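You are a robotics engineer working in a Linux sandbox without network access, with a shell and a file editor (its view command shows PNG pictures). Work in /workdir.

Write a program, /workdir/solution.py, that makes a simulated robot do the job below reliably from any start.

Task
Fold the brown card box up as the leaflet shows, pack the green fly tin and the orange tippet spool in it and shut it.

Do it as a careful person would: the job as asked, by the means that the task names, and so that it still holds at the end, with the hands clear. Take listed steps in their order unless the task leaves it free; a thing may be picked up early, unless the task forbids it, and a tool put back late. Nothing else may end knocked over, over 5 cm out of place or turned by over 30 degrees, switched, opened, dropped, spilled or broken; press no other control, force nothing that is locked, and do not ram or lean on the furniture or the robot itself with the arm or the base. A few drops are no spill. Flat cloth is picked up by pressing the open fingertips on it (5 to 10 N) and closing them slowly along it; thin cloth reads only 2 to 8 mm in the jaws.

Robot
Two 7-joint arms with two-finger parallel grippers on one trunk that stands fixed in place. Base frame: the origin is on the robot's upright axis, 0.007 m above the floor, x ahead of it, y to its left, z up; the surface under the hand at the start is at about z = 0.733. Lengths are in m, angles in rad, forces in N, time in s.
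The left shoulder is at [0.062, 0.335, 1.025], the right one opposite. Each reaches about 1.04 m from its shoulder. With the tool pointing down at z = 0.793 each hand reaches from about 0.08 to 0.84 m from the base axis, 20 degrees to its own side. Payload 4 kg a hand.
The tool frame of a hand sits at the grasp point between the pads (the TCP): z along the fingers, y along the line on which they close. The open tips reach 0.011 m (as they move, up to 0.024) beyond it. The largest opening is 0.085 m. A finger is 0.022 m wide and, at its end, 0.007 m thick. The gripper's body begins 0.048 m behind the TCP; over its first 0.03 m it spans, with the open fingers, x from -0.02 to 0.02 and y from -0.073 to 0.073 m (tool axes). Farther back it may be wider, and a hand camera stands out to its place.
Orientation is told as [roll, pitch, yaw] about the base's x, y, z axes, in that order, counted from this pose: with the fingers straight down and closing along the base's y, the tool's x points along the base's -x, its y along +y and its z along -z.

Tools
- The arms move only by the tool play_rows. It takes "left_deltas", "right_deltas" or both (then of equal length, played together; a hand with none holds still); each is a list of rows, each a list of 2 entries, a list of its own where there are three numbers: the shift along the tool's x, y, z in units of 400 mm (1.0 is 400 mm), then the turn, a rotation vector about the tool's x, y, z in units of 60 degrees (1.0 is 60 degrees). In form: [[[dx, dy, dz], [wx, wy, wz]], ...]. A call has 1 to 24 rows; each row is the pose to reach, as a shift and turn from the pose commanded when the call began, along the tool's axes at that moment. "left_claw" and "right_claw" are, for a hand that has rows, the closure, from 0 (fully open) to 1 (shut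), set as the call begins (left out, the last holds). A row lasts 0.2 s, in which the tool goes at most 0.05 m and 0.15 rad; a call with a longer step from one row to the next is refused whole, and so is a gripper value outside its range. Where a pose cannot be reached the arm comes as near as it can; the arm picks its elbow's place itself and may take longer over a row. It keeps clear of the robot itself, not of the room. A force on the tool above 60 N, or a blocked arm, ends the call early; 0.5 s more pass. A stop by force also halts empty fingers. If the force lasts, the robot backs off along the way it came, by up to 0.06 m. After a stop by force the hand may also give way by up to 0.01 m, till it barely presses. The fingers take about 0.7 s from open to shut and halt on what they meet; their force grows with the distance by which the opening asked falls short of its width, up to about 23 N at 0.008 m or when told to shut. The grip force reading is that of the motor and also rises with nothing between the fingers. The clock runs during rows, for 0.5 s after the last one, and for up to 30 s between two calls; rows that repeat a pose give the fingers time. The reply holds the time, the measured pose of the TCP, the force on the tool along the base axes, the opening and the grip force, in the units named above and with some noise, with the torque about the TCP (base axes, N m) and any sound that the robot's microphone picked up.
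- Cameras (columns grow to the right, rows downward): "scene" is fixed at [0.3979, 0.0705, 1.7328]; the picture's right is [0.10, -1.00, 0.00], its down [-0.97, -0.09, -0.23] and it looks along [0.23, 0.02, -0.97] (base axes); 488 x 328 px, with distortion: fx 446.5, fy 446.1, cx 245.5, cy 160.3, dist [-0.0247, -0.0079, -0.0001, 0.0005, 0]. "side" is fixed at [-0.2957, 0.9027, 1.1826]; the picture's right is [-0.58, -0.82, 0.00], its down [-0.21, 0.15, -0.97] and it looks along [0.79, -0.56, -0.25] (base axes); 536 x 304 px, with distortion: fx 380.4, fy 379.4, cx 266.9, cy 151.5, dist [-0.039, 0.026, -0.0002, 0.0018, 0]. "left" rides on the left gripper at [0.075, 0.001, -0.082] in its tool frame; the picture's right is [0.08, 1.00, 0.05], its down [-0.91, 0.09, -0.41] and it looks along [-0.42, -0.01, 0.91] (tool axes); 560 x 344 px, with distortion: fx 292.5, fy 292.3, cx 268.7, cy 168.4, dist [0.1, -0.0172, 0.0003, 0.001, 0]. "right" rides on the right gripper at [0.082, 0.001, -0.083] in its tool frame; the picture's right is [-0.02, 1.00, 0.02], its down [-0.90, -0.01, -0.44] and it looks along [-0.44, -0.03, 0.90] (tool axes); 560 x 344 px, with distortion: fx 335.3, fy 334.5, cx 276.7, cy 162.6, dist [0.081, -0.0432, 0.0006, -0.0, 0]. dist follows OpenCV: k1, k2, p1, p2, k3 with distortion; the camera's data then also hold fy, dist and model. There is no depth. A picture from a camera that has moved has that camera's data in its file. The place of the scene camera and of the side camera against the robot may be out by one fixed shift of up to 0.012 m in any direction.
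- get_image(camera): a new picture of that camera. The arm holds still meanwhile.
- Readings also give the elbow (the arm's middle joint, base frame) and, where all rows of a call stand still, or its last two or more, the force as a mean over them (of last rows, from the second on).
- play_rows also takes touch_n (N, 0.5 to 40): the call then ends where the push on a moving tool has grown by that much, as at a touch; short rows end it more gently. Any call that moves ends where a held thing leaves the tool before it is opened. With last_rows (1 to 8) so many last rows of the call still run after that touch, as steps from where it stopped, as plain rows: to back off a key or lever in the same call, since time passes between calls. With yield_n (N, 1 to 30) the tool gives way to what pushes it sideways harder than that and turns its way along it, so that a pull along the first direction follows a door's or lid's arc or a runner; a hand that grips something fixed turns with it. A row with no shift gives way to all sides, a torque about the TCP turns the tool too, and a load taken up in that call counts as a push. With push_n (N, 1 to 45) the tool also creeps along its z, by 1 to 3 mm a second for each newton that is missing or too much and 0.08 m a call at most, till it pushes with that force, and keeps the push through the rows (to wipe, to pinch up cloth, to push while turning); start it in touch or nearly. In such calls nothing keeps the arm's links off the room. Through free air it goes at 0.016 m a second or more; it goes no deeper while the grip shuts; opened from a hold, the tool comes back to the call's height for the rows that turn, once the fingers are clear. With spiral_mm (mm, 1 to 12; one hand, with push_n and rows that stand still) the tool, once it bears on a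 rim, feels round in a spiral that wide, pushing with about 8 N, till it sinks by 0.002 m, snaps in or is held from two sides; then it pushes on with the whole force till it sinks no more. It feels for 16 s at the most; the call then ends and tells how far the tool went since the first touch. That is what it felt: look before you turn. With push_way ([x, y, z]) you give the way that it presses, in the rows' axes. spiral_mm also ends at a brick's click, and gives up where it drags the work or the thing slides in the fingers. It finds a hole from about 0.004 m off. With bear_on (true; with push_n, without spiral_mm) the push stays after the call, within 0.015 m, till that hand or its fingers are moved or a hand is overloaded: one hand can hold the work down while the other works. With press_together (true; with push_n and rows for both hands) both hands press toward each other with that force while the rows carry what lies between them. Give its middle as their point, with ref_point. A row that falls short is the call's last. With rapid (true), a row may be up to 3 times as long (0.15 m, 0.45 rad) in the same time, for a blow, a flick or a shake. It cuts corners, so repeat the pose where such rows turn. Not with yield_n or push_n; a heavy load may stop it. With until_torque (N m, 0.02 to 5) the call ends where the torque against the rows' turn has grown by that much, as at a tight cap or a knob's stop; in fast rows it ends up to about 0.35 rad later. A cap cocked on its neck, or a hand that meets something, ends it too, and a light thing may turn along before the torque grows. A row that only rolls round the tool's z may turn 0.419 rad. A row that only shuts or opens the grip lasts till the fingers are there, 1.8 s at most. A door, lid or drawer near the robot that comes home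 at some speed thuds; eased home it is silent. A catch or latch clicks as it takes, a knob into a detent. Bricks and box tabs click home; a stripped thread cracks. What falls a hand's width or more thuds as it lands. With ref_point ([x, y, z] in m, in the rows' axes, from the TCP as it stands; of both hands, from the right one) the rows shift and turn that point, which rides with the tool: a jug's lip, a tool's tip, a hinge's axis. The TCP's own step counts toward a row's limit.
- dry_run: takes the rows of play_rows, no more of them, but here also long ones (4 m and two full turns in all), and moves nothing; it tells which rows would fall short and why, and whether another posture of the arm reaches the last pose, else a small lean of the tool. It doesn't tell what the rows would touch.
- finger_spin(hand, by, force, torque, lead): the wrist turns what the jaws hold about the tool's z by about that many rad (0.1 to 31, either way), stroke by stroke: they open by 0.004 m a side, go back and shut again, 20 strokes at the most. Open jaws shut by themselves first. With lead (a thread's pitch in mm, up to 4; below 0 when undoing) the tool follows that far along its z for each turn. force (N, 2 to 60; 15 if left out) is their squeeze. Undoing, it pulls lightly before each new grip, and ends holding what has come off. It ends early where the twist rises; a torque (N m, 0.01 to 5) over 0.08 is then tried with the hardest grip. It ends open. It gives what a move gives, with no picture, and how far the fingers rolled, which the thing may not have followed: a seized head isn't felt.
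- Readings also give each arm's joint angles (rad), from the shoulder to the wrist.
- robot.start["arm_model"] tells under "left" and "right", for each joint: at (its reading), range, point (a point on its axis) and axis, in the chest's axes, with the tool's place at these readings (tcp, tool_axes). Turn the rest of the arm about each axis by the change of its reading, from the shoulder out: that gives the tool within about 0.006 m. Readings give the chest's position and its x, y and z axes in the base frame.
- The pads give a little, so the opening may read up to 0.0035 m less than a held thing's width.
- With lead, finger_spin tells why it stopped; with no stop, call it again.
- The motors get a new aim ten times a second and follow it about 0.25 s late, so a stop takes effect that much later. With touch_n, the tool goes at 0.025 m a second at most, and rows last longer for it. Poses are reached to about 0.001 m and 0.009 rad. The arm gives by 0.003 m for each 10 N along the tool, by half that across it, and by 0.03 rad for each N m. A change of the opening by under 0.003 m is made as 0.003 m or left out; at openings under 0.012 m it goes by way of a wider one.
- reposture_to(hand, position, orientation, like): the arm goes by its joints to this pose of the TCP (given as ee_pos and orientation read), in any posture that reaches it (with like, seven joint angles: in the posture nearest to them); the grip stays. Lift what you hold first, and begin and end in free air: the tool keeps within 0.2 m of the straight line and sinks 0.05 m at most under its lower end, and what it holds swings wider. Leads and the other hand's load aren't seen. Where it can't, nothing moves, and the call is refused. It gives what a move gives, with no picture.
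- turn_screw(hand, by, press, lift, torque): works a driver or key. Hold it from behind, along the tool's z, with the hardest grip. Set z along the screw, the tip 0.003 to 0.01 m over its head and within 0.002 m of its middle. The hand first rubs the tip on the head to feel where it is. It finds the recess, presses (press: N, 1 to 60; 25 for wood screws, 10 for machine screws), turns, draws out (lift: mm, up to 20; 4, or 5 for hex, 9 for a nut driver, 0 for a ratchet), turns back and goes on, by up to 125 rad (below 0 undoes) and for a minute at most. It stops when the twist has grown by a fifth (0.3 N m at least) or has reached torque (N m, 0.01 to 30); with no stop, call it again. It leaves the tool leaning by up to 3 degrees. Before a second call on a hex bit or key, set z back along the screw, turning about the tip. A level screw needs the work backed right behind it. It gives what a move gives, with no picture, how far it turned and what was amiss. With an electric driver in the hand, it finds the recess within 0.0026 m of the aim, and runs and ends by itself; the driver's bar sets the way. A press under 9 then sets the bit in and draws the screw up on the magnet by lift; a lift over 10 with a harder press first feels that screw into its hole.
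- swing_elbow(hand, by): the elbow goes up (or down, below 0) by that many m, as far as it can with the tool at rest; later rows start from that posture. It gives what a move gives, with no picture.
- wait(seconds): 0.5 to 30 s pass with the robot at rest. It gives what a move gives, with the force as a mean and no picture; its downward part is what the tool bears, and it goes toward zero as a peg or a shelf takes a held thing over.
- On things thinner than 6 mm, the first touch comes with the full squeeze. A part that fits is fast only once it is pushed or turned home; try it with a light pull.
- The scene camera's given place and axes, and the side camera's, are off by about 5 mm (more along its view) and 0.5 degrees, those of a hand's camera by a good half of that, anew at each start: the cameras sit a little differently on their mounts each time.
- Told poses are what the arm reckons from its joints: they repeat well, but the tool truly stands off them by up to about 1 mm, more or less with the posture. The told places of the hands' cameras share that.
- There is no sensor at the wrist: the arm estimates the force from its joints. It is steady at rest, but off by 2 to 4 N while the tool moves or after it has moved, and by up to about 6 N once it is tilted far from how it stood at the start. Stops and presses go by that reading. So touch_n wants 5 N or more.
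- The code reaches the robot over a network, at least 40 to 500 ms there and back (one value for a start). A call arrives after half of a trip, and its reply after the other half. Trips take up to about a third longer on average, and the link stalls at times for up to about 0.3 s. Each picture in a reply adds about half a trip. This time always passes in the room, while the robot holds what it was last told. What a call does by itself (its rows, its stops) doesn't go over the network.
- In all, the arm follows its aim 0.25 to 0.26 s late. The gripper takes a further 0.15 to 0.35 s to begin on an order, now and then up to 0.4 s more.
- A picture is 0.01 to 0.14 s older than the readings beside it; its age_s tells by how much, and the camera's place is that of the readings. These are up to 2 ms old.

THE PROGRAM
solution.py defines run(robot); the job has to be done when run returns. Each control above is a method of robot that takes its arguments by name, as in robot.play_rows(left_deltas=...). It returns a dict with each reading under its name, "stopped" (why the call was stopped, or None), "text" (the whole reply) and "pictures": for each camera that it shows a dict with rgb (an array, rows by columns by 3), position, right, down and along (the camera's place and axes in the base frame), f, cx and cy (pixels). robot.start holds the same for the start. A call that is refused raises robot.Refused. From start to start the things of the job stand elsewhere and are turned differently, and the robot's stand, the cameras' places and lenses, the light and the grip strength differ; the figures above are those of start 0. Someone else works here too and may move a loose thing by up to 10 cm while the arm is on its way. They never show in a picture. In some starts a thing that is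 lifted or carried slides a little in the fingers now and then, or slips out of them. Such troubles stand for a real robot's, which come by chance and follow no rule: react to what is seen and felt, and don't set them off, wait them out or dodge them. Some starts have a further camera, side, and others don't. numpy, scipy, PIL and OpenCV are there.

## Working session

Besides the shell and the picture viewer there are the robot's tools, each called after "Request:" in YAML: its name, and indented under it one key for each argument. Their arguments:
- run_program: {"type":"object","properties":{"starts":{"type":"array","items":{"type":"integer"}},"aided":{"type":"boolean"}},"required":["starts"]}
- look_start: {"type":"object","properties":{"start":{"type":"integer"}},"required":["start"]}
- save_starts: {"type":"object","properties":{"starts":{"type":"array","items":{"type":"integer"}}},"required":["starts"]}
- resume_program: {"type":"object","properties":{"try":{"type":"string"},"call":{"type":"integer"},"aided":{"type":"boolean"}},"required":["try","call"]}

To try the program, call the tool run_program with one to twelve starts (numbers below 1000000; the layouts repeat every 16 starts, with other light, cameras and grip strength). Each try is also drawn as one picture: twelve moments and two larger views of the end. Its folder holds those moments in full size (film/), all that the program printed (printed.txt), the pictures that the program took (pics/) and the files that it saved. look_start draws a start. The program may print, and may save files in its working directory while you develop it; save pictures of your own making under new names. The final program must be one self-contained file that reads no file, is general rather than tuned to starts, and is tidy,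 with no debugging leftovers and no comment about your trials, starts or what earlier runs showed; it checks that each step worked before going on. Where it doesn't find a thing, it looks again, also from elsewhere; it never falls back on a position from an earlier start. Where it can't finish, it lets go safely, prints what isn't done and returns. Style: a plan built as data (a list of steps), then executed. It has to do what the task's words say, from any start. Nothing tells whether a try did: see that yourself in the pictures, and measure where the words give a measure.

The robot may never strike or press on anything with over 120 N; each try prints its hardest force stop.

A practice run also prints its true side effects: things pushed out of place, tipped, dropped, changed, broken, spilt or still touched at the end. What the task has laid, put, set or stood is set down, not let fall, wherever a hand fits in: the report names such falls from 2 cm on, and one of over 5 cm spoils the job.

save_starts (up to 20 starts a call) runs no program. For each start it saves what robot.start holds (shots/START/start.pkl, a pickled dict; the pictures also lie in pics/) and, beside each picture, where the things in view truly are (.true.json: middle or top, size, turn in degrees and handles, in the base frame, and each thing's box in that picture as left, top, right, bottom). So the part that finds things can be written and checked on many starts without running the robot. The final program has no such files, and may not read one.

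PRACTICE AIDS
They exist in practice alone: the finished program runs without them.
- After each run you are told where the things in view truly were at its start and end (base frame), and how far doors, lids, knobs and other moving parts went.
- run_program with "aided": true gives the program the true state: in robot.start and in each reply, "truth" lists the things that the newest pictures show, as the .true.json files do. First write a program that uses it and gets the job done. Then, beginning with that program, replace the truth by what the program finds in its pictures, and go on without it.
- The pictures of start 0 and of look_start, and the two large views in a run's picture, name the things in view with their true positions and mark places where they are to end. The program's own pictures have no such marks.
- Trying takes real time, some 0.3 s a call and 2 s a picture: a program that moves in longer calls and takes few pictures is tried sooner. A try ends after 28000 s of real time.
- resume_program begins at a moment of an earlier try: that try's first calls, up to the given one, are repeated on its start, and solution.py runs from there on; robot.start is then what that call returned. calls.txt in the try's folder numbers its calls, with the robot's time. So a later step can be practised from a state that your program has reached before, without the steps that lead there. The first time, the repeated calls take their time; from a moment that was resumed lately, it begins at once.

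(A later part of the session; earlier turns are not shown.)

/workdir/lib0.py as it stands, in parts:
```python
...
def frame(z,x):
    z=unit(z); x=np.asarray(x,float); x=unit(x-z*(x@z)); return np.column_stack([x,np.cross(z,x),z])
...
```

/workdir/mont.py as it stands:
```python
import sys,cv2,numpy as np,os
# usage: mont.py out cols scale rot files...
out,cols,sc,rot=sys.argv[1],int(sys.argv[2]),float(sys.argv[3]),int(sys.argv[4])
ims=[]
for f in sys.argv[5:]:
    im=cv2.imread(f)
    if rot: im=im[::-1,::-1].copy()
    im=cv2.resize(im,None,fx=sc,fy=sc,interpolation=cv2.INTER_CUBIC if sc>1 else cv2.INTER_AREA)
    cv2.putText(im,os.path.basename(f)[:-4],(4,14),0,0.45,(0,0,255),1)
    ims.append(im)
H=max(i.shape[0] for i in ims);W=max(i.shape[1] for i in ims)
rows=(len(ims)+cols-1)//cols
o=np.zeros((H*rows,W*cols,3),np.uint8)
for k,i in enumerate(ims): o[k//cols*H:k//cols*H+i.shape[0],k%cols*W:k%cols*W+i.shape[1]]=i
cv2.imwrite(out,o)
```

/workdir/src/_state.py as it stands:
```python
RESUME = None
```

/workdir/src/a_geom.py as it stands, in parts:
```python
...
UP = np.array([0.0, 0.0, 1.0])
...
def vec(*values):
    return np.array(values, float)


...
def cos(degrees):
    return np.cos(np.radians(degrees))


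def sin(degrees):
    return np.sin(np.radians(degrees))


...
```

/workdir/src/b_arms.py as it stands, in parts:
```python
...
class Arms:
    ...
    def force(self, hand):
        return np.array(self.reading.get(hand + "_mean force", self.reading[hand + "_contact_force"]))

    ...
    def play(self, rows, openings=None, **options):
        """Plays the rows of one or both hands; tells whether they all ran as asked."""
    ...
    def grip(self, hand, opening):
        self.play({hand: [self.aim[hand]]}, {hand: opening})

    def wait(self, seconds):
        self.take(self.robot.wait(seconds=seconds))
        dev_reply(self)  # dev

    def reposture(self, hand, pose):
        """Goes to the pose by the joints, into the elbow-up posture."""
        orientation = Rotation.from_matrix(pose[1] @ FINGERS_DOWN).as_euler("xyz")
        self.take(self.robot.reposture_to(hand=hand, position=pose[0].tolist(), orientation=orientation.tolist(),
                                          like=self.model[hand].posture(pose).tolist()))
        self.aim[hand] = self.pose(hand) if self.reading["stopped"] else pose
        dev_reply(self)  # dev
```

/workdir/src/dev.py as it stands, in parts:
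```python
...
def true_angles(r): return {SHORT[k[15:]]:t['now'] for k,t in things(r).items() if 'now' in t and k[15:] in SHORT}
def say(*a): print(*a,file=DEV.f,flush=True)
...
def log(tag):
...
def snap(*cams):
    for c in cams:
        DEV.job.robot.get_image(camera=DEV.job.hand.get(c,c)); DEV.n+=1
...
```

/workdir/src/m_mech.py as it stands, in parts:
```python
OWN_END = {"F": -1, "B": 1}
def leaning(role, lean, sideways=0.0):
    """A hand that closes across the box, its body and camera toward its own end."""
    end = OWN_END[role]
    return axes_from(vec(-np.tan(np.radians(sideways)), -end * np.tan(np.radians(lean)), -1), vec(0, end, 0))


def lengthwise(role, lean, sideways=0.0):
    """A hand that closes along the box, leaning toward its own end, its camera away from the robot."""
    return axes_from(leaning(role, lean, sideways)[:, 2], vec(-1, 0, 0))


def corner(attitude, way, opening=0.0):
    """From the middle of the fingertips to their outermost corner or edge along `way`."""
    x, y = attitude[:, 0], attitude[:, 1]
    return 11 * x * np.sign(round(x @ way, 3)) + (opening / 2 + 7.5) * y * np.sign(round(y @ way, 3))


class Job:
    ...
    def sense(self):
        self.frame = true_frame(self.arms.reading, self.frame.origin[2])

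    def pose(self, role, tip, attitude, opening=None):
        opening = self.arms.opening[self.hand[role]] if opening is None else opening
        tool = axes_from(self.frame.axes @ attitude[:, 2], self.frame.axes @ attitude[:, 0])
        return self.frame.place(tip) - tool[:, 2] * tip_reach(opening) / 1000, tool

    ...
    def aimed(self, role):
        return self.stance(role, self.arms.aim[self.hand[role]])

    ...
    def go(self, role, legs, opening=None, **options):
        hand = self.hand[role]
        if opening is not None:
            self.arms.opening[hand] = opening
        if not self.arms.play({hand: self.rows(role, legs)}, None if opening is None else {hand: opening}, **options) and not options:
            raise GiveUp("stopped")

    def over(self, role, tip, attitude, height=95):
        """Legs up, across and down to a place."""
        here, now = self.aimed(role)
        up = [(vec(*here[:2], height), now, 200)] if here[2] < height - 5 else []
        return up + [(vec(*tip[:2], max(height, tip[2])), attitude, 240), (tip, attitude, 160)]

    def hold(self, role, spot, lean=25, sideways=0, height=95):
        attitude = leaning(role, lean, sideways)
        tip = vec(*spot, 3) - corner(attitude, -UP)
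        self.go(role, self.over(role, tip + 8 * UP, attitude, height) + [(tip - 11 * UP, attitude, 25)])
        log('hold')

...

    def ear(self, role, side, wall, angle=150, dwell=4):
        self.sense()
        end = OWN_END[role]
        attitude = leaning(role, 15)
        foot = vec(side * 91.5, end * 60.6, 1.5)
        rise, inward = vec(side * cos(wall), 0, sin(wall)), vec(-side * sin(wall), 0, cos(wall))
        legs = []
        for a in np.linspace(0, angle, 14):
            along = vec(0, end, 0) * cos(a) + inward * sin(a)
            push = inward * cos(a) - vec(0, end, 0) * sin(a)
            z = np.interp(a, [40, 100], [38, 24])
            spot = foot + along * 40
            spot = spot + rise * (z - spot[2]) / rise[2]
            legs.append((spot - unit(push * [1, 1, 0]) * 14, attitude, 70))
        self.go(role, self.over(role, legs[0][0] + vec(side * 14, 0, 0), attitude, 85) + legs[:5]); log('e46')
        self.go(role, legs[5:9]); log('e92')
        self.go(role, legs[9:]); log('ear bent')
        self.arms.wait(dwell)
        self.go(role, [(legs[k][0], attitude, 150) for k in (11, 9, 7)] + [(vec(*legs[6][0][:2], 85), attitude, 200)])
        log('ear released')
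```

```bash
cd /workdir && python3 - <<'E'
s=open('src/m_mech.py').read()
a=s.index('    def hold(');b=s.index('    def ear(')
s=s[:a]+'''    def force(self, role):
        return self.frame.axes.T @ self.arms.force(self.hand[role])

    def bear(self, wanted, tries=3):
        """Shifts the hands' aims until they feel these forces (nan: any)."""
        for _ in range(tries):
            excess = {role: np.nan_to_num(self.force(role) - force) for role, force in wanted.items()}
            if max(np.abs(e).max() for e in excess.values()) < 2.0:
                return
            rows = {}
            for role, e in excess.items():
                tip, attitude = self.aimed(role)
                rows[self.hand[role]] = self.rows(role, [(tip + np.clip(e * [0.65, 0.75, 0.5], -9, 9), attitude, 25)] * 2)
            self.arms.play(rows); log('bear')

    def hold(self, role, spot, lean=25, sideways=0, height=95, force=32):
        attitude = leaning(role, lean, sideways)
        tip = vec(*spot, 3) - corner(attitude, -UP)
        self.go(role, self.over(role, tip + 8 * UP, attitude, height) + [(tip - 11 * UP, attitude, 30)], 0)
        self.bear({role: vec(0, 0, force)}, 1)
        self.holder = role
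        log('hold')

    def hook(self, role, hinge, out, length, attitude, opening, upto=40, push=13):
        """Lifts a flat panel by pressing a fingertip on its edge and carrying it round the crease."""
        edge = self.edge(attitude, out, opening)
        start = hinge + out * (length + 6) - edge
        self.go(role, self.over(role, start + 8 * UP, attitude, 0) + [(start - 2.5 * UP, attitude, 20)], opening)
        floor = self.tip(role)[2] - start[2] - 0.5
        log('floor %.1f' % floor)
        self.go(role, [(start - 10 * out + floor * UP, attitude, 25)])
        free = np.where(out == 0, np.nan, 1)
        self.bear({role: out * push * free, self.holder: 32 * UP - out * (push - 3)})
        self.sense()
        base = self.aimed(role)[0]
        legs = [(base + length * (out * (cos(a) - 1) + UP * sin(a)), attitude, 40) for a in range(5, upto + 1, 5)]
        self.go(role, legs[:4]); log('hook20')
        self.go(role, legs[4:]); log('hooked')
        here = legs[-1][0]
        tip, att = self.aimed(self.holder)
        self.arms.play({self.hand[role]: self.rows(role, [(here + out * 9, attitude, 30), (vec(*(start + 4 * out)[:2], here[2]), attitude, 80)]),
                        self.hand[self.holder]: self.rows(self.holder, [(tip - out * 6, att, 20)])})
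        log('unhooked')

    def edge(self, attitude, out, opening):
        """From the middle of the fingertips to the low corner that pushes against `out`."""
        if not opening:
            return corner(attitude, -UP - 0.05 * out)
        x, y = attitude[:, 0], attitude[:, 1]
        return 11 * x * np.sign(round(-x[2], 3)) + opening / 2 * y * np.sign(y @ out)

    def bend(self, role, hinge, out, length, attitude, opening, angle, dwell=6):
        """Gets under a raised panel, pushes it past upright and holds it while the crease sets."""
        edge = self.edge(attitude, out, opening)
        legs = [(hinge + out * (length + 8) - edge + 2 * UP, attitude, 120)]
        for a in range(20, 90, 10):
            legs.append((hinge + out * (length * cos(a) - 1) + UP * (length * sin(a) - 14) - edge, attitude, 70))
        radius = length - 14
        for a in np.linspace(90, angle, int((angle - 90) / 12) + 2):
            legs.append((hinge + out * (radius * cos(a) + 1.5 * sin(a)) + UP * (1.5 + radius * sin(a) - 1.5 * cos(a)) - edge, attitude, 70))
        self.go(role, legs[:2]); log('under')
        self.go(role, legs[2:5]); log('50')
        self.go(role, legs[5:]); log('bent')
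        self.arms.wait(dwell)
        self.go(role, [(tip, att, 150) for tip, att, _ in legs[:8:-2]] + [(hinge + out * 22 + UP * (length + 12) - edge, attitude, 150)])
        log('released')

    def side(self, side):
        out, hinge = vec(side, 0, 0), vec(side * 91.5, 12, 0)
        attitude = leaning("B", 15, side * 3.5)
        self.go("B", self.over("B", vec(side * 110, 150, 95), attitude), 85)
        self.sense()
        self.hold("F", (-side * 45, 0), height=30 if self.tip("F")[2] < 30 else 95)
        self.go("B", [(vec(side * 110, 0, 95), attitude, 240)])
        self.hook("B", hinge, out, 55.3, attitude, 85)
        self.sense()
        self.bend("B", hinge, out, 55.3, attitude, 85, 132)
        self.go("B", self.over("B", vec(side * 110, 150, 95), attitude))

'''+s[b:]
open('src/m_mech.py','w').write(s)
E
cat > e1.py <<'E'
def run(robot):
    j=Job(robot)
    if not RESUME:
        for r in 'FB':
            j.arms.opening[j.hand[r]]=0
            j.arms.reposture(j.hand[r],j.pose(r,vec(0,50+OWN_END[r]*280,150),leaning(r,20)));log('rep')
        j.arms.play({h:[j.arms.aim[h]] for h in j.arms.aim},{h:0 for h in j.arms.aim})
    try:
        j.side(1);j.side(-1)
    except GiveUp as e: say('GIVEUP',e)
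E
./B 14 3
```

```text
(no output)
```

Request:
resume_program:
  try: "014_start10"
  call: 3
  aided: true

```text
start 10: the program ran to its end; ended at 92 s after 35 calls; force stops 0; side effects: swap box is still touched; picture: runs/015_start10/film.png
truly, at the start (base frame, m): brown card box middle [0.519, 0.074, 0.735], turned 176.0 degrees; green fly tin middle [0.593, 0.405, 0.741], turned -45.0 degrees; brown card box inside top [0.519, 0.072, 0.736], turned 176.0 degrees; orange tippet spool middle [0.659, -0.314, 0.741], turned -74.0 degrees; brown card box lid flap middle [0.5, -0.185, 0.735], turned to -0.0 degrees (shut 90.0, open 0.0); brown card box lid middle [0.506, -0.104, 0.735], turned to -0.0 degrees (shut 90.0, open 0.0); brown card box left lid wing middle [0.613, -0.114, 0.735], turned to 0.0 degrees (shut 90.0, open 0.0); brown card box back wall middle [0.512, -0.017, 0.735], turned to -0.0 degrees (shut 90.0, open 0.0); brown card box right lid wing middle [0.399, -0.099, 0.735], turned to 0.0 degrees (shut 90.0, open 0.0); brown card box inner wall middle [0.53, 0.227, 0.735], turned to -0.0 degrees (shut 90.0, open 0.0); brown card box left back ear middle [0.631, -0.024, 0.735], turned to 0.0 degrees (shut 90.0, open 0.0); brown card box wall top middle [0.528, 0.197, 0.735], turned to -0.0 degrees (shut 90.0, open 0.0); brown card box front wall middle [0.525, 0.166, 0.735], turned to -0.0 degrees (shut 90.0, open 0.0); brown card box right back ear middle [0.394, -0.007, 0.735], turned to 0.0 degrees (shut 90.0, open 0.0); brown card box right front ear middle [0.407, 0.173, 0.735], turned to -0.0 degrees (shut 90.0, open 0.0); brown card box left front ear middle [0.644, 0.156, 0.735], turned to -0.0 degrees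 (shut 90.0, open 0.0)
truly, at the end (base frame, m): brown card box middle [0.512, 0.076, 0.735], turned 176.0 degrees; green fly tin middle [0.593, 0.405, 0.741], turned -45.0 degrees; brown card box inside top [0.512, 0.074, 0.736], turned 176.0 degrees; orange tippet spool middle [0.659, -0.314, 0.741], turned -74.0 degrees; brown card box right side middle [0.414, 0.082, 0.761], turned to 74.5 degrees (shut 90.0, open 0.0); brown card box left back ear middle [0.607, -0.021, 0.761], turned to 0.0 degrees (shut 90.0, open 0.0); brown card box back wall middle [0.506, -0.016, 0.735], turned to 0.0 degrees (shut 90.0, open 0.0); brown card box front wall middle [0.518, 0.167, 0.735], turned to -0.0 degrees (shut 90.0, open 0.0); brown card box right back ear middle [0.408, -0.008, 0.761], turned to 0.0 degrees (shut 90.0, open 0.0); brown card box right front ear middle [0.42, 0.172, 0.761], turned to 0.0 degrees (shut 90.0, open 0.0); brown card box left lid wing middle [0.608, -0.112, 0.735], turned to 0.0 degrees (shut 90.0, open 0.0); brown card box wall top middle [0.52, 0.198, 0.735], turned to 0.0 degrees (shut 90.0, open 0.0); brown card box left side middle [0.613, 0.069, 0.761], turned to 70.4 degrees (shut 90.0, open 0.0); brown card box lid middle [0.501, -0.102, 0.735], turned to -0.0 degrees (shut 90.0, open 0.0); brown card box inner wall middle [0.522, 0.228, 0.735], turned to -0.0 degrees (shut 90.0, open 0.0); brown card box left front ear middle [0.619, 0.159, 0.761], turned to 0.0 degrees (shut 90.0, open 0.0)
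truly, parts that move: brown card box lid flap turns from 90 (shut) to 0 (open) degrees: -0 at the start, -0 to -0 on the way, 0 at the end; brown card box lid turns from 90 (shut) to 0 (open) degrees: -0 at the start, -0 to -0 on the way, -0 at the end; brown card box left lid wing turns from 90 (shut) to 0 (open) degrees: 0 at the start, 0 to 0 on the way, 0 at the end; brown card box back wall turns from 90 (shut) to 0 (open) degrees: -0 at the start, -0 to -0 on the way, 0 at the end; brown card box right lid wing turns from 90 (shut) to 0 (open) degrees: 0 at the start, 0 to 0 on the way, 0 at the end; brown card box inner wall turns from 90 (shut) to 0 (open) degrees: -0 at the start, -0 to -0 on the way, -0 at the end; brown card box left back ear turns from 90 (shut) to 0 (open) degrees: 0 at the start, 0 to 0 on the way, 0 at the end; brown card box wall top turns from 90 (shut) to 0 (open) degrees: -0 at the start, -0 to -0 on the way, 0 at the end
```

```bash
cd /workdir && ./L 170; ls runs | tail -1; head -5 $(ls -d runs/* | tail -1)/calls.txt
```

```text
#6 32s bear: F[-45.3 10.0 6.9]f[3 -1 28] B[110.4 150.3 95.6]f[-0 2 -1]w85 box[-0 0 1]176  
#6 32s hold: F[-45.3 10.0 6.9]f[3 -1 28] B[110.4 150.3 95.6]f[-0 2 -1]w85 box[-0 0 1]176  
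#8 36s floor -1.6: F[-45.3 10.0 6.9]f[3 -1 28] B[109.7 2.6 4.3]f[-1 1 1]w85 box[-0 0 1]176  
#10 38s bear: F[-45.2 10.1 7.1]f[-9 3 26] B[102.9 2.2 3.3]f[10 2 2]w86 box[-1 0 1]176  
#11 39s bear: F[-45.2 10.0 6.9]f[-7 -0 31] B[102.8 2.1 3.2]f[12 3 2]w86 box[-1 0 1]176  
#12 40s bear: F[-45.3 10.0 7.0]f[-9 0 33] B[102.8 2.1 3.1]f[12 3 3]w86 box[-1 0 1]176  
#13 42s hook20: F[-44.4 9.8 7.0]f[-9 0 33] B[100.3 1.9 20.6]f[12 2 -0]w86 box[-0 -0 1]176 RS=19 
#14 43s hooked: F[-44.4 9.8 7.0]f[-9 0 33] B[88.2 1.5 41.1]f[11 3 6]w86 box[-0 -0 1]176 RS=44 
#15 45s unhooked: F[-44.5 9.8 6.9]f[1 -3 36] B[114.0 0.7 39.3]f[-2 1 -1]w85 box[-0 -0 1]176 RS=18 
#16 46s under: F[-44.5 9.8 6.9]f[1 -3 36] B[101.1 1.2 10.1]f[2 -0 0]w85 box[-0 -0 1]176  
#17 48s 50: F[-44.5 9.9 6.9]f[1 -3 36] B[87.2 1.1 33.4]f[5 1 1]w85 box[-0 -0 1]176 RS=46 
#18 50s bent: F[-44.8 9.7 6.9]f[-1 -4 36] B[27.7 3.3 39.8]f[9 4 3]w84 box[-0 -0 1]176 RS=128 
#20 58s released: F[-45.0 9.6 6.7]f[-1 -3 36] B[71.0 1.6 73.0]f[-2 1 -1]w85 box[-0 -0 1]176 RS=75 
#24 65s bear: F[45.4 9.9 6.9]f[5 -1 32] B[-109.8 150.3 95.2]f[-1 1 0]w85 box[7 -1 1]176  
#24 65s hold: F[45.4 9.9 6.9]f[5 -1 32] B[-109.8 150.3 95.2]f[-1 1 0]w85 box[7 -1 1]176  
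#26 68s floor -2.0: F[45.3 9.9 6.9]f[5 -1 32] B[-110.5 1.4 3.9]f[-1 2 1]w85 box[7 -1 1]176  
#28 71s bear: F[45.3 9.9 6.9]f[6 -1 32] B[-96.2 2.2 4.0]f[-6 0 -1]w85 box[7 -1 1]176 LS=1 
#29 72s bear: F[45.3 9.9 6.9]f[9 -1 34] B[-96.1 2.2 5.7]f[-11 -0 -1]w86 box[7 -1 1]176 LS=3 
#30 73s hook20: F[38.8 9.8 6.9]f[9 -1 34] B[-98.1 5.3 23.5]f[-10 2 -0]w86 box[-0 -0 1]176 LS=22 
#31 74s hooked: F[38.8 9.8 6.9]f[9 -1 34] B[-87.6 5.1 40.7]f[-8 1 2]w86 box[-0 -0 1]176 LS=43 
#32 76s unhooked: F[38.8 9.7 6.9]f[2 1 29] B[-114.1 1.8 38.5]f[-1 1 -1]w85 box[-0 -0 1]176 LS=17 
#33 78s under: F[38.8 9.7 6.9]f[2 1 30] B[-100.5 1.6 10.0]f[-4 1 -0]w85 box[-0 -0 1]176  
#34 79s 50: F[38.8 9.7 6.9]f[2 1 30] B[-86.0 1.4 34.5]f[-6 -1 0]w85 box[-0 -0 1]176 LS=47 
#35 81s bent: F[38.8 9.7 6.9]f[4 0 30] B[-29.6 5.9 42.0]f[-9 4 4]w85 box[-0 -0 1]176 LS=121 
#37 90s released: F[38.8 9.7 7.1]f[3 1 31] B[-71.4 1.5 73.2]f[-2 2 -0]w85 box[1 -1 1]176 LS=70 
015_start10
1 12.2 s reposture_to
2 23.8 s reposture_to
3 25.6 s play_rows
4 27.6 s play_rows
5 30.8 s play_rows
```

```bash
cd /workdir && python3 - <<'E'
s=open('src/m_mech.py').read()
a=s.index('    def ear(')
s=s[:a]+'''    def let_go(self, role):
        """Takes the load off a pressing hand without dragging the card."""
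        self.go(role, [(self.tip(role) + UP, self.aimed(role)[1], 50), (self.tip(role) + 10 * UP, self.aimed(role)[1], 60)])

    def ear(self, role, side, wall, gap=23, dwell=6):
        self.sense()
        end = OWN_END[role]
        attitude = leaning(role, 12, side * (90 - wall))
        rise, inward, along = vec(side * cos(wall), 0, sin(wall)), vec(-side * sin(wall), 0, cos(wall)), vec(0, end, 0)
        foot = vec(side * 91.5, end * 60.6, 1.5) + 26 * rise
        # the inner finger's pad: how far in from the side, and how far out from the ear's crease
        path = [(-26, 44), (-14, 42), (6, 37), (22, 22), (29, 2), (34, -18), (34, -35)]
        legs = [(foot + inward * (u - 24) + along * (v + 11), attitude, 70) for u, v in path]
        self.go(role, self.over(role, legs[0][0], attitude, 85) + legs[1:3], 48); log('e30')
        self.go(role, legs[3:5]); log('e90')
        self.go(role, legs[5:]); log('e137')
        self.arms.grip(self.hand[role], gap); log('pinched')
        self.arms.wait(dwell)
        self.arms.grip(self.hand[role], 48)
        back = foot + inward * 2 + along * 24
        self.go(role, [(legs[5][0], attitude, 120), (back, attitude, 120), (back + 45 * rise, attitude, 200)])
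        log('ear released')

    def ears(self, role, gap):
        other = "F" if role == "B" else "B"
        end = OWN_END[role]
        if self.tip(role)[2] < 15:
            self.let_go(role)
        self.go(role, self.over(role, vec(self.tip(role)[0], end * 130, 85), leaning(role, 12), 85))
        if self.tip(other)[2] < 15:
            self.let_go(other)
        self.sense()
        self.hold(other, (0, -end * 25), height=12 if self.tip(other)[2] < 30 else 85)
        for side in (-1, 1):
            self.ear(role, side, true_angles(self.arms.reading)["RS" if side > 0 else "LS"], gap)
            self.go(role, [(vec(side * 90, end * 115, 85), leaning(role, 12), 200)])
'''
s=s.replace("""        self.sense()
        self.hold("F", (-side * 45, 0),""","""        if self.tip("F")[2] < 15:
            self.let_go("F")
        self.sense()
        self.hold("F", (-side * 45, 0),""")
s=s.replace("""        self.go(role, legs[5:]); log('bent')
""","""        self.go(role, legs[5:]); log('bent')
        self.go(role, [(2 * legs[-1][0] - self.tip(role), attitude, 40)]); log('bent2')
""")
open('src/m_mech.py','w').write(s)
E
cat > e1.py <<'E'
def run(robot):
    j=Job(robot)
    try:
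        j.ears('B',23);snap('B','scene');j.ears('F',28);snap('F','B','scene')
    except GiveUp as e: say('GIVEUP',e)
E
tail -3 runs/015_start10/calls.txt; ./B 15 38
```

```text
36 88.0 s wait
37 90.2 s play_rows
38 92.1 s play_rows
```

Request:
resume_program:
  try: "015_start10"
  call: 38
  aided: true

```text
start 10: the program ran to its end; ended at 146 s after 27 calls; force stops 0; side effects: swap box is still touched; picture: runs/016_start10/film.png
truly, at the start (base frame, m): brown card box middle [0.519, 0.074, 0.735], turned 176.0 degrees; green fly tin middle [0.593, 0.405, 0.741], turned -45.0 degrees; brown card box inside top [0.519, 0.072, 0.736], turned 176.0 degrees; orange tippet spool middle [0.659, -0.314, 0.741], turned -74.0 degrees; brown card box lid flap middle [0.5, -0.185, 0.735], turned to -0.0 degrees (shut 90.0, open 0.0); brown card box lid middle [0.506, -0.104, 0.735], turned to -0.0 degrees (shut 90.0, open 0.0); brown card box left lid wing middle [0.613, -0.114, 0.735], turned to 0.0 degrees (shut 90.0, open 0.0); brown card box back wall middle [0.512, -0.017, 0.735], turned to -0.0 degrees (shut 90.0, open 0.0); brown card box right lid wing middle [0.399, -0.099, 0.735], turned to 0.0 degrees (shut 90.0, open 0.0); brown card box inner wall middle [0.53, 0.227, 0.735], turned to -0.0 degrees (shut 90.0, open 0.0); brown card box left back ear middle [0.631, -0.024, 0.735], turned to 0.0 degrees (shut 90.0, open 0.0); brown card box wall top middle [0.528, 0.197, 0.735], turned to -0.0 degrees (shut 90.0, open 0.0); brown card box front wall middle [0.525, 0.166, 0.735], turned to -0.0 degrees (shut 90.0, open 0.0); brown card box right back ear middle [0.394, -0.007, 0.735], turned to 0.0 degrees (shut 90.0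, open 0.0); brown card box right front ear middle [0.407, 0.173, 0.735], turned to -0.0 degrees (shut 90.0, open 0.0); brown card box left front ear middle [0.644, 0.156, 0.735], turned to -0.0 degrees (shut 90.0, open 0.0)
truly, at the end (base frame, m): brown card box middle [0.514, 0.077, 0.735], turned 176.0 degrees; green fly tin middle [0.593, 0.405, 0.741], turned -45.0 degrees; brown card box inside top [0.514, 0.075, 0.736], turned 176.0 degrees; orange tippet spool middle [0.659, -0.314, 0.741], turned -74.0 degrees; brown card box back wall middle [0.508, -0.015, 0.735], turned to 0.0 degrees (shut 90.0, open 0.0); brown card box right back ear middle [0.437, 0.021, 0.771], turned to 90.7 degrees (shut 90.0, open 0.0); brown card box left back ear middle [0.585, 0.01, 0.772], turned to 88.7 degrees (shut 90.0, open 0.0); brown card box left front ear middle [0.622, 0.16, 0.76], turned to 0.0 degrees (shut 90.0, open 0.0); brown card box right side middle [0.413, 0.083, 0.761], turned to 70.3 degrees (shut 90.0, open 0.0); brown card box left side middle [0.616, 0.07, 0.76], turned to 66.2 degrees (shut 90.0, open 0.0); brown card box front wall middle [0.52, 0.168, 0.735], turned to 0.0 degrees (shut 90.0, open 0.0); brown card box wall top middle [0.522, 0.199, 0.735], turned to -0.0 degrees (shut 90.0, open 0.0); brown card box right front ear middle [0.419, 0.173, 0.761], turned to 0.0 degrees (shut 90.0, open 0.0); brown card box lid middle [0.502, -0.101, 0.735], turned to -0.0 degrees (shut 90.0, open 0.0); brown card box inner wall middle [0.524, 0.229, 0.735], turned to -0.0 degrees (shut 90.0, open 0.0); brown card box right lid wing middle [0.395, -0.097, 0.735], turned to 0.0 degrees (shut 90.0, open 0.0)
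truly, parts that move: brown card box lid flap turns from 90 (shut) to 0 (open) degrees: -0 at the start, -0 to -0 on the way, 0 at the end; brown card box lid turns from 90 (shut) to 0 (open) degrees: -0 at the start, -0 to -0 on the way, -0 at the end; brown card box left lid wing turns from 90 (shut) to 0 (open) degrees: 0 at the start, 0 to 0 on the way, 0 at the end; brown card box back wall turns from 90 (shut) to 0 (open) degrees: -0 at the start, -0 to -0 on the way, 0 at the end; brown card box right lid wing turns from 90 (shut) to 0 (open) degrees: 0 at the start, 0 to 0 on the way, 0 at the end; brown card box inner wall turns from 90 (shut) to 0 (open) degrees: -0 at the start, -0 to -0 on the way, -0 at the end; brown card box left back ear turns from 90 (shut) to 0 (open) degrees: 0 at the start, 0 to 150.5 on the way, 88.7 at the end; brown card box wall top turns from 90 (shut) to 0 (open) degrees: -0 at the start, -0 to -0 on the way, -0 at the end
```

```bash
cd /workdir && ./L 170; d=$(ls -d runs/* | tail -1); ls $d/pics/*.png; python3 mont.py v/a.png 2 1.2 0 $(ls $d/pics/*.png | tail -4)
```

```text
#42 98s bear: F[-0.4 -15.4 6.7]f[3 -1 28] B[-112.0 129.8 84.9]f[-1 1 0]w85 box[0 0 1]176 LS=70 RS=74 
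#42 98s hold: F[-0.4 -15.4 6.7]f[3 -1 28] B[-112.0 129.8 84.9]f[-1 1 0]w85 box[0 0 1]176  
#43 101s e30: F[-0.4 -15.4 6.6]f[3 -1 28] B[-117.1 108.7 19.9]f[-2 3 -1]w48 box[0 0 1]176 LBE=20 LS=79 
#44 103s e90: F[-0.4 -15.4 6.7]f[3 -1 28] B[-95.6 74.5 27.4]f[-2 3 -0]w48 box[0 0 1]176 LBE=88 LS=76 
#45 104s e137: F[-0.4 -15.4 6.7]f[3 -1 28] B[-90.9 36.8 29.3]f[-2 3 -0]w48 box[0 0 1]176 LBE=137 LS=69 
#46 106s pinched: F[-0.4 -15.4 6.7]f[3 -1 28] B[-90.0 36.1 26.8]f[-2 2 -0]w23 box[0 0 1]176 LBE=150 
#49 115s ear released: F[-0.4 -15.4 6.6]f[4 -1 29] B[-113.4 84.6 69.7]f[-2 2 -1]w48 box[0 0 1]176 LBE=89 LS=66 
#51 120s e30: F[-0.4 -15.4 6.7]f[3 -1 28] B[116.7 108.7 21.7]f[1 -0 -0]w48 box[0 0 1]176 RBE=18 RS=85 
#52 122s e90: F[-0.5 -15.4 6.7]f[3 -1 28] B[94.5 72.9 28.4]f[-0 1 1]w48 box[-1 -0 1]176 RBE=92 RS=82 
#53 123s e137: F[-0.5 -15.4 6.7]f[3 -1 28] B[89.4 35.9 28.8]f[-1 -0 0]w48 box[-1 -0 1]176 RBE=139 RS=75 
#54 125s pinched: F[-0.5 -15.4 6.7]f[3 -1 28] B[88.8 35.3 27.4]f[-0 0 0]w21 box[-1 -0 1]176 RBE=154 RS=76 
#57 134s ear released: F[-0.5 -15.4 6.6]f[3 -1 28] B[109.2 83.9 71.0]f[-1 0 -0]w48 box[-1 -0 1]176 RBE=91 RS=70 
#64 142s bear: F[-0.3 -129.9 85.5]f[-0 -0 1] B[-0.7 13.8 5.6]f[3 3 26] box[-1 -1 1]176  
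#64 142s hold: F[-0.3 -129.9 85.5]f[-0 -0 1] B[-0.7 13.8 5.6]f[3 3 26] box[-1 -1 1]176  
#65 146s .: F[-136.3 -116.3 85.5]f[1 -2 1]w49 B[0.3 14.9 5.6]f[3 3 26] box[-0 -0 1]176   left hand out of reach, approached as far as the arm can: row 4 (row 4: joint 4, 
GIVEUP stopped
runs/016_start10/pics/077_right.png
runs/016_start10/pics/078_scene.png
```

View /workdir/v/a.png

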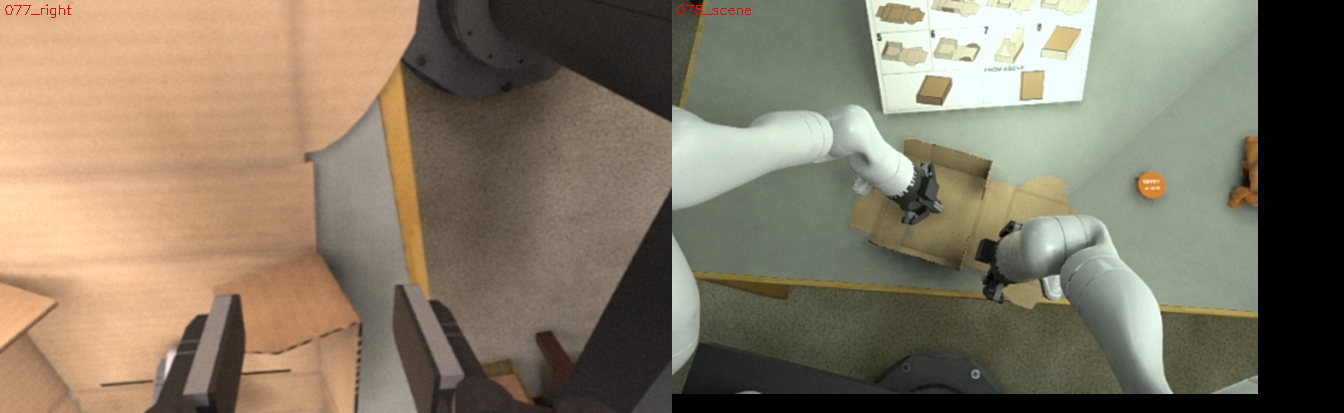

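```bash
cd /workdir && python3 - <<'E'
s=open('src/m_mech.py').read()
a=s.index('    def ear(');b=s.index('    def ears(')
s=s[:a]+'''    def ear(self, role, side, gap=23, dwell=6):
        self.sense()
        end = OWN_END[role]
        attitude = leaning(role, 12)

        def leg(inward, outward, opening, height=26, speed=70):
            """Places the inner finger's pad so far in from the side and out from the ear's crease."""
            return vec(side * (91.5 - inward + opening / 2), end * (60.6 + outward + 11), height), attitude, speed

        sweep = [leg(u, v, 52) for u, v in [(-42, 44), (-14, 42), (5, 37), (19, 22), (24, 2), (28, -12), (34, -22), (36, -35)]]
        self.go(role, self.over(role, sweep[0][0], attitude, 85) + sweep[1:3], 52); log('e30')
        self.go(role, sweep[3:5]); log('e90')
        self.go(role, sweep[5:]); log('e137')
        self.go(role, [leg(gap - 2.5, -35, gap)], gap); log('pinched')
        self.arms.wait(dwell)
        self.go(role, [leg(gap - 2.5, -35, gap)] * 2 + [leg(34, -33, 38), leg(32, -10, 38), leg(26, 10, 38), leg(22, 14, 38, 85, 150)], 38)
        log('ear released')

'''+s[b:]
s=s.replace("""self.ear(role, side, true_angles(self.arms.reading)["RS" if side > 0 else "LS"], gap)""","self.ear(role, side, gap)")
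s=s.replace("upto=40, push=13):","upto=40, push=13, then=()):")
s=s.replace("""        here = legs[-1][0]
        tip, att = self.aimed(self.holder)""","""        for point in then:
            legs.append((point - edge, attitude, 60)); self.go(role, legs[-1:]); log('then')
        here = legs[-1][0]
        tip, att = self.aimed(self.holder)""")
s+='''
    def front(self):
        self.sense()
        attitude = lengthwise("F", 3.5)
        self.go("F", [(vec(0, -150, 85), attitude, 200)], 85)
        self.hook("F", vec(0, -122, 0), vec(0, -1, 0), 56, attitude, 85, then=[vec(0, -148, 50), vec(0, -132, 58), vec(0, -116, 60)])
        self.go("F", [(vec(0, -150, 90), attitude, 150), (vec(0, -200, 70), lengthwise("F", 45), 150)])

        def leg(y, z, lean, across, speed=60):
            """Places the point of the fingertips that lies `across` from their middle toward the box."""
            return vec(0, y - across * cos(lean), z - across * sin(lean)), lengthwise("F", lean), speed

        self.sense()
        self.go("F", [leg(-190, 40, 45, 7.5), leg(-185, 18, 45, 7.5)], 0); log('p2')
        for y, z in [(-150, 18), (-138, 30), (-120, 52), (-100, 68), (-78, 78), (-58, 78)]:
            self.go("F", [leg(y, z, 45, 7.5)]); log('p2 %d %d' % (y, z))
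        self.arms.wait(3)
        self.go("F", [leg(-90, 84, 45, 7.5), leg(-160, 70, 45, 7.5)]); log('p2 off')

    def roll(self):
        def leg(y, z, lean, across, speed=60):
            return vec(0, y - across * cos(lean), z - across * sin(lean)), lengthwise("F", lean), speed
        self.sense()
        self.go("F", [leg(-170, 28, 45, -21)], 42); log('p3')
        for y, z, lean in [(-140, 34, 45), (-110, 38, 45), (-85, 37, 45), (-64, 36, 45), (-62, 36, 30), (-62, 34, 20), (-62, 28, 14), (-63, 20, 12), (-63, 14, 12)]:
            self.go("F", [leg(y, z, lean, -21)]); log('p3 %d %d %d' % (y, z, lean))
        for w, lean in [(32, 8), (22, 4), (14, 0)]:
            self.go("F", [leg(-65, 16, lean, -w / 2)] * 3, w); log('w%d' % w)
        self.go("F", [leg(-60.6, 18, 0, 0)] * 4, 0); log('pinch')
        self.go("F", [leg(-60.6, 18, 0, 0)] * 4, 25); log('open')
        self.go("F", [leg(-60.6, 90, 0, 0), leg(-120, 100, 10, 0)]); log('up')
'''
open('src/m_mech.py','w').write(s)
E
cat > e1.py <<'E'
def run(robot):
    j=Job(robot)
    try:
        j.side(1);j.side(-1);j.ears('B',23);j.ears('F',26);snap('F','scene');j.front();snap('scene','side');j.roll();snap('F','scene')
    except GiveUp as e: say('GIVEUP',e)
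E
./B 14 3
```

```text
(no output)
```

Request:
resume_program:
  try: "014_start10"
  call: 3
  aided: true

```text
start 10: the program ran to its end; ended at 225 s after 110 calls; force stops 0; side effects: swap box is still touched; swap box front is still touched; swap box inner is still touched; picture: runs/017_start10/film.png
truly, at the start (base frame, m): brown card box middle [0.519, 0.074, 0.735], turned 176.0 degrees; green fly tin middle [0.593, 0.405, 0.741], turned -45.0 degrees; brown card box inside top [0.519, 0.072, 0.736], turned 176.0 degrees; orange tippet spool middle [0.659, -0.314, 0.741], turned -74.0 degrees; brown card box lid flap middle [0.5, -0.185, 0.735], turned to -0.0 degrees (shut 90.0, open 0.0); brown card box lid middle [0.506, -0.104, 0.735], turned to -0.0 degrees (shut 90.0, open 0.0); brown card box left lid wing middle [0.613, -0.114, 0.735], turned to 0.0 degrees (shut 90.0, open 0.0); brown card box back wall middle [0.512, -0.017, 0.735], turned to -0.0 degrees (shut 90.0, open 0.0); brown card box right lid wing middle [0.399, -0.099, 0.735], turned to 0.0 degrees (shut 90.0, open 0.0); brown card box inner wall middle [0.53, 0.227, 0.735], turned to -0.0 degrees (shut 90.0, open 0.0); brown card box left back ear middle [0.631, -0.024, 0.735], turned to 0.0 degrees (shut 90.0, open 0.0); brown card box wall top middle [0.528, 0.197, 0.735], turned to -0.0 degrees (shut 90.0, open 0.0); brown card box front wall middle [0.525, 0.166, 0.735], turned to -0.0 degrees (shut 90.0, open 0.0); brown card box right back ear middle [0.394, -0.007, 0.735], turned to 0.0 degrees (shut 90.0, open 0.0); brown card box right front ear middle [0.407, 0.173, 0.735], turned to -0.0 degrees (shut 90.0, open 0.0); brown card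 box left front ear middle [0.644, 0.156, 0.735], turned to -0.0 degrees (shut 90.0, open 0.0)
truly, at the end (base frame, m): brown card box middle [0.522, 0.07, 0.735], turned 175.0 degrees; green fly tin middle [0.593, 0.405, 0.741], turned -45.0 degrees; brown card box inside top [0.522, 0.068, 0.736], turned 175.0 degrees; orange tippet spool middle [0.659, -0.314, 0.741], turned -74.0 degrees; brown card box wall top middle [0.527, 0.132, 0.792], turned to 60.5 degrees (shut 90.0, open 0.0); brown card box inner wall middle [0.524, 0.102, 0.792], turned to 32.1 degrees (shut 90.0, open 0.0); brown card box front wall middle [0.527, 0.134, 0.762], turned to 89.3 degrees (shut 90.0, open 0.0); brown card box left front ear middle [0.592, 0.116, 0.765], turned to 108.1 degrees (shut 90.0, open 0.0); brown card box right front ear middle [0.461, 0.133, 0.765], turned to 95.2 degrees (shut 90.0, open 0.0); brown card box back wall middle [0.515, -0.021, 0.735], turned to 0.0 degrees (shut 90.0, open 0.0); brown card box left back ear middle [0.582, 0.004, 0.765], turned to 88.6 degrees (shut 90.0, open 0.0); brown card box right back ear middle [0.452, 0.015, 0.765], turned to 89.8 degrees (shut 90.0, open 0.0); brown card box left side middle [0.616, 0.063, 0.762], turned to 84.1 degrees (shut 90.0, open 0.0); brown card box right side middle [0.428, 0.078, 0.762], turned to 84.0 degrees (shut 90.0, open 0.0); brown card box lid middle [0.508, -0.108, 0.735], turned to -0.0 degrees (shut 90.0, open 0.0); brown card box right lid wing middle [0.401, -0.102, 0.735], turned to 0.0 degrees (shut 90.0, open 0.0)
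truly, parts that move: brown card box lid flap turns from 90 (shut) to 0 (open) degrees: -0 at the start, -0 to -0 on the way, -0 at the end; brown card box lid turns from 90 (shut) to 0 (open) degrees: -0 at the start, -0 to -0 on the way, -0 at the end; brown card box left lid wing turns from 90 (shut) to 0 (open) degrees: 0 at the start, 0 to 0 on the way, 0 at the end; brown card box back wall turns from 90 (shut) to 0 (open) degrees: -0 at the start, -0 to -0 on the way, 0 at the end; brown card box right lid wing turns from 90 (shut) to 0 (open) degrees: 0 at the start, 0 to 0 on the way, 0 at the end; brown card box inner wall turns from 90 (shut) to 0 (open) degrees: -0 at the start, -0 to 41.7 on the way, 32.1 at the end; brown card box left back ear turns from 90 (shut) to 0 (open) degrees: 0 at the start, 0 to 150.8 on the way, 88.6 at the end; brown card box wall top turns from 90 (shut) to 0 (open) degrees: -0 at the start, -0 to 70 on the way, 60.5 at the end
```

```bash
cd /workdir && ./L 190 | grep -v -e bear -e e30 -e e90 -e under -e ' 50:' -e hook20; d=$(ls -d runs/* | tail -1); python3 mont.py v/a.png 3 0.9 0 $(ls $d/pics/*.png | tail -6)
```

```text
#6 32s hold: F[-45.8 10.0 6.9]f[3 0 27] B[110.7 150.2 95.2]f[-1 2 -1]w85 box[-0 0 1]176  
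#8 36s floor -1.6: F[-45.8 10.0 6.9]f[3 0 26] B[110.1 2.4 4.3]f[-0 0 2]w85 box[-1 0 1]176  
#14 43s hooked: F[-45.0 9.8 7.0]f[-9 0 31] B[88.3 1.3 40.5]f[11 3 6]w86 box[-0 -0 1]176 RS=43 
#15 46s unhooked: F[-44.9 9.8 6.9]f[-1 -1 34] B[114.9 1.8 39.5]f[-2 1 -1]w85 box[-0 -0 1]176 RS=17 
#18 50s bent: F[-45.2 9.5 7.0]f[-8 -1 33] B[31.1 1.7 44.6]f[19 8 12]w85 box[-0 -0 1]176 RS=120 
#19 51s bent2: F[-45.2 9.7 7.3]f[-3 -4 34] B[22.5 3.6 36.3]f[15 10 11]w84 box[-0 -0 1]176 RBE=-4 RFE=-4 RS=137 
#21 59s released: F[-45.7 9.5 7.1]f[-2 -3 34] B[71.1 1.9 72.3]f[-1 0 -0]w85 box[-0 -0 1]176 RBE=-1 RFE=-1 RS=81 
#26 67s hold: F[44.9 10.3 6.8]f[4 -0 31] B[-109.4 150.4 95.5]f[-1 2 -2]w85 box[-0 -0 1]176  
#28 71s floor -2.0: F[44.9 10.3 6.8]f[4 -0 31] B[-110.5 1.1 3.9]f[-1 1 1]w85 box[-0 -0 1]176  
#32 76s hooked: F[45.4 10.3 6.8]f[8 -1 33] B[-87.1 1.9 41.4]f[-8 1 0]w86 box[0 1 1]176 LS=44 
#33 77s unhooked: F[45.4 10.2 6.8]f[1 1 31] B[-115.0 1.6 39.3]f[-1 1 -1]w85 box[0 1 1]176 LS=18 
#36 82s bent: F[45.5 9.9 6.9]f[1 0 29] B[-28.5 4.9 43.1]f[-7 6 5]w86 box[0 0 1]176 LS=120 
#37 83s bent2: F[45.4 9.9 6.9]f[2 -0 29] B[-25.5 4.6 40.8]f[-8 10 8]w85 box[0 0 1]176 LS=127 
#39 91s released: F[45.7 9.5 6.8]f[2 -1 31] B[-71.3 1.6 72.4]f[-2 1 0]w85 box[0 -1 1]176 LS=75 
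#44 99s hold: F[0.0 -14.9 6.8]f[2 -0 27] B[-110.1 131.5 84.4]f[-1 2 -0]w85 box[0 -0 1]176  
#47 104s e137: F[-0.1 -15.0 6.8]f[2 0 27] B[-80.9 37.2 25.4]f[-1 2 -1]w52 box[0 -0 1]176 LBE=132 LS=78 
#48 106s pinched: F[-0.1 -15.0 6.8]f[2 -0 27] B[-82.6 37.0 25.6]f[-1 1 0]w23 box[0 -0 1]176 LBE=151 LS=88 
#50 115s ear released: F[-0.1 -15.0 6.8]f[2 -0 27] B[-88.2 86.8 84.8]f[-1 0 -1]w38 box[0 -0 1]176 LBE=89 LS=75 
#54 122s e137: F[-0.0 -14.9 6.8]f[2 -0 27] B[81.0 36.7 26.0]f[-1 1 0]w53 box[0 0 1]176 RBE=132 RS=83 
#55 124s pinched: F[-0.0 -14.9 6.8]f[2 -0 27] B[82.8 36.3 26.4]f[-0 0 1]w21 box[0 0 1]176 RBE=153 RS=90 
#57 133s ear released: F[-0.1 -15.0 6.8]f[2 -0 27] B[89.0 85.9 84.2]f[-1 1 -0]w38 box[0 0 1]176 RBE=90 RS=81 
#62 141s hold: F[0.8 -129.6 85.8]f[0 -1 1] B[-0.7 14.4 5.5]f[3 4 27] box[-1 -1 1]176  
#65 148s e137: F[-81.8 -36.3 25.8]f[1 -2 1]w53 B[-0.1 14.9 5.5]f[3 3 26] box[0 -0 1]176 LFE=132 LS=76 
#66 149s pinched: F[-81.3 -36.8 25.6]f[0 -2 1]w24 B[-0.2 14.8 5.6]f[3 3 27] box[0 -0 1]176 LFE=149 LS=89 
#68 158s ear released: F[-88.4 -86.9 84.6]f[1 -1 -1]w38 B[-0.3 14.7 5.6]f[3 3 26] box[0 -0 1]176 LFE=85 LS=75 
#72 166s e137: F[81.7 -36.7 25.8]f[1 -2 -1]w52 B[-0.3 14.8 5.6]f[3 3 26] box[0 -0 1]176 RFE=133 RS=84 
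#73 167s pinched: F[81.0 -36.3 26.1]f[1 -0 0]w26 B[-0.3 14.8 5.6]f[3 3 26] box[-1 -0 1]176 RFE=147 RS=88 
#75 176s ear released: F[89.0 -85.9 84.8]f[1 -0 -0]w38 B[-0.5 14.8 5.6]f[2 3 26] box[-1 -0 1]176 RFE=86 RS=81 
#80 182s floor -0.9: F[-0.1 -141.3 2.2]f[3 -2 5]w86 B[-0.3 14.6 5.6]f[2 2 26] box[-0 -0 1]176  
#85 188s hooked: F[-0.4 -122.5 38.7]f[1 -11 4]w86 B[-0.3 14.6 5.5]f[1 9 32] box[-0 -0 1]176 FW=-0 IW=19 WT=22 
#86 189s then: F[-0.1 -109.8 53.4]f[1 -7 4]w86 B[-0.3 14.6 5.5]f[1 9 31] box[-0 -0 1]176 FW=2 IW=24 WT=33 
#87 190s then: F[0.4 -89.8 60.4]f[-1 -2 0]w85 B[-0.3 14.6 5.5]f[1 9 31] box[-0 -0 1]176 FW=1 IW=6 WT=18 
#88 191s then: F[0.4 -72.8 62.7]f[-1 -2 -1]w85 B[-0.3 14.5 5.5]f[1 9 32] box[-0 -0 1]176  
#89 193s unhooked: F[-0.3 -145.3 62.5]f[1 -1 0]w85 B[-0.3 14.4 5.6]f[-1 1 28] box[-0 -0 1]176  
#91 197s p2: F[0.5 -190.3 12.4]f[2 -1 2] B[-0.2 14.5 5.6]f[-1 0 28] box[-0 -0 1]176  
#92 198s p2 -150 18: F[-3.3 -170.7 17.2]f[4 -22 12] B[-1.2 19.2 5.7]f[-1 6 29] box[-1 5 1]175 IW=10 WT=20 
#93 199s p2 -138 30: F[-3.3 -157.5 33.3]f[4 -20 20] B[-1.3 19.5 5.7]f[-1 6 29] box[-1 5 1]175 IW=20 WT=32 
#94 200s p2 -120 52: F[-1.7 -127.3 48.1]f[0 -4 4] B[-1.3 19.5 5.7]f[-1 6 29] box[-1 5 1]175 IW=28 WT=56 
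#95 202s p2 -100 68: F[-0.9 -107.0 62.9]f[1 -3 0] B[-1.3 19.5 5.7]f[-1 7 30] box[-1 5 1]175 FW=16 WT=60 
#96 203s p2 -78 78: F[-0.5 -84.1 73.0]f[1 -4 2] B[-1.3 19.5 5.7]f[-1 6 29] box[-1 5 1]175 FW=33 IW=25 WT=64 
#97 204s p2 -58 78: F[-0.3 -63.7 73.4]f[0 -4 3] B[-1.3 19.5 5.7]f[-1 6 29] box[-1 5 1]175 FW=46 WT=70 
#99 210s p2 off: F[0.2 -165.4 64.3]f[2 -1 1] B[-1.3 19.3 5.8]f[-1 6 30] box[-1 5 1]175 FW=23 IW=12 WT=38 
#102 211s p3: F[0.5 -154.3 42.6]f[1 -1 2]w42 B[-0.1 15.0 5.8]f[-1 6 29] box[-0 0 1]175  
#103 212s p3 -140 34 45: F[0.0 -125.0 49.8]f[2 -4 2]w42 B[-0.1 15.0 5.8]f[-1 6 29] box[-0 0 1]175 FW=31 IW=16 WT=53 
#104 214s p3 -110 38 45: F[0.0 -95.9 53.4]f[2 -3 1]w42 B[-0.1 15.0 5.8]f[-1 6 29] box[-0 0 1]175 FW=47 IW=20 WT=67 
#105 215s p3 -85 37 45: F[0.2 -70.6 52.6]f[2 -4 4]w42 B[-0.1 15.0 5.8]f[-1 6 29] box[-0 0 1]175 FW=67 IW=21 LFE=90 WT=69 
#106 216s p3 -64 36 45: F[0.3 -50.4 51.8]f[1 -3 5]w43 B[-0.1 15.0 5.8]f[-1 6 29] box[-0 0 1]175 FW=87 IW=19 LFE=111 LS=76 RFE=98 WT=59 
#107 217s p3 -62 36 30: F[-0.3 -44.8 52.8]f[5 -5 14]w44 B[-0.1 15.0 5.7]f[-1 6 28] box[-0 0 1]175 FW=92 IW=23 LFE=120 LS=79 RFE=105 RS=83 WT=58 
#108 218s p3 -62 34 20: F[-0.4 -41.5 52.5]f[6 -5 22]w48 B[-0.1 15.0 5.8]f[-1 6 29] box[-0 0 1]175 IW=28 LFE=121 LS=80 WT=56 
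#109 219s p3 -62 28 14: F[-0.2 -40.9 49.8]f[8 -4 31]w49 B[-0.1 15.0 5.8]f[-1 5 28] box[-0 0 1]175 IW=42 LFE=122 LS=83 RFE=104 WT=50 
#110 221s p3 -63 20 12: F[-2.0 -43.7 32.8]f[3 -5 14]w58 B[-0.2 15.0 5.8]f[-1 6 30] box[-0 0 1]175 FW=88 IW=35 LFE=113 RFE=96 WT=58 
#111 221s p3 -63 14 12: F[-2.2 -45.4 24.9]f[-0 -7 13]w54 B[-0.2 14.9 5.8]f[-1 6 29] box[-0 0 1]175 FW=91 IW=31 RFE=98 RS=84 
#112 223s w32: F[-2.3 -48.2 22.1]f[-2 -2 8]w51 B[-0.1 14.9 5.8]f[-1 6 29] box[-0 0 1]175 FW=88 IW=36 LFE=108 RFE=93 WT=59 
#113 225s .: F[-2.2 -48.9 24.4]f[1 2 10]w49 B[-0.5 14.8 6.2]f[-1 6 29] box[-0 0 1]175 FW=89 IW=32 LS=84 RFE=95 WT=60 stopped in row 3 (left hand): the held thing left the tool; the comman
GIVEUP stopped
```

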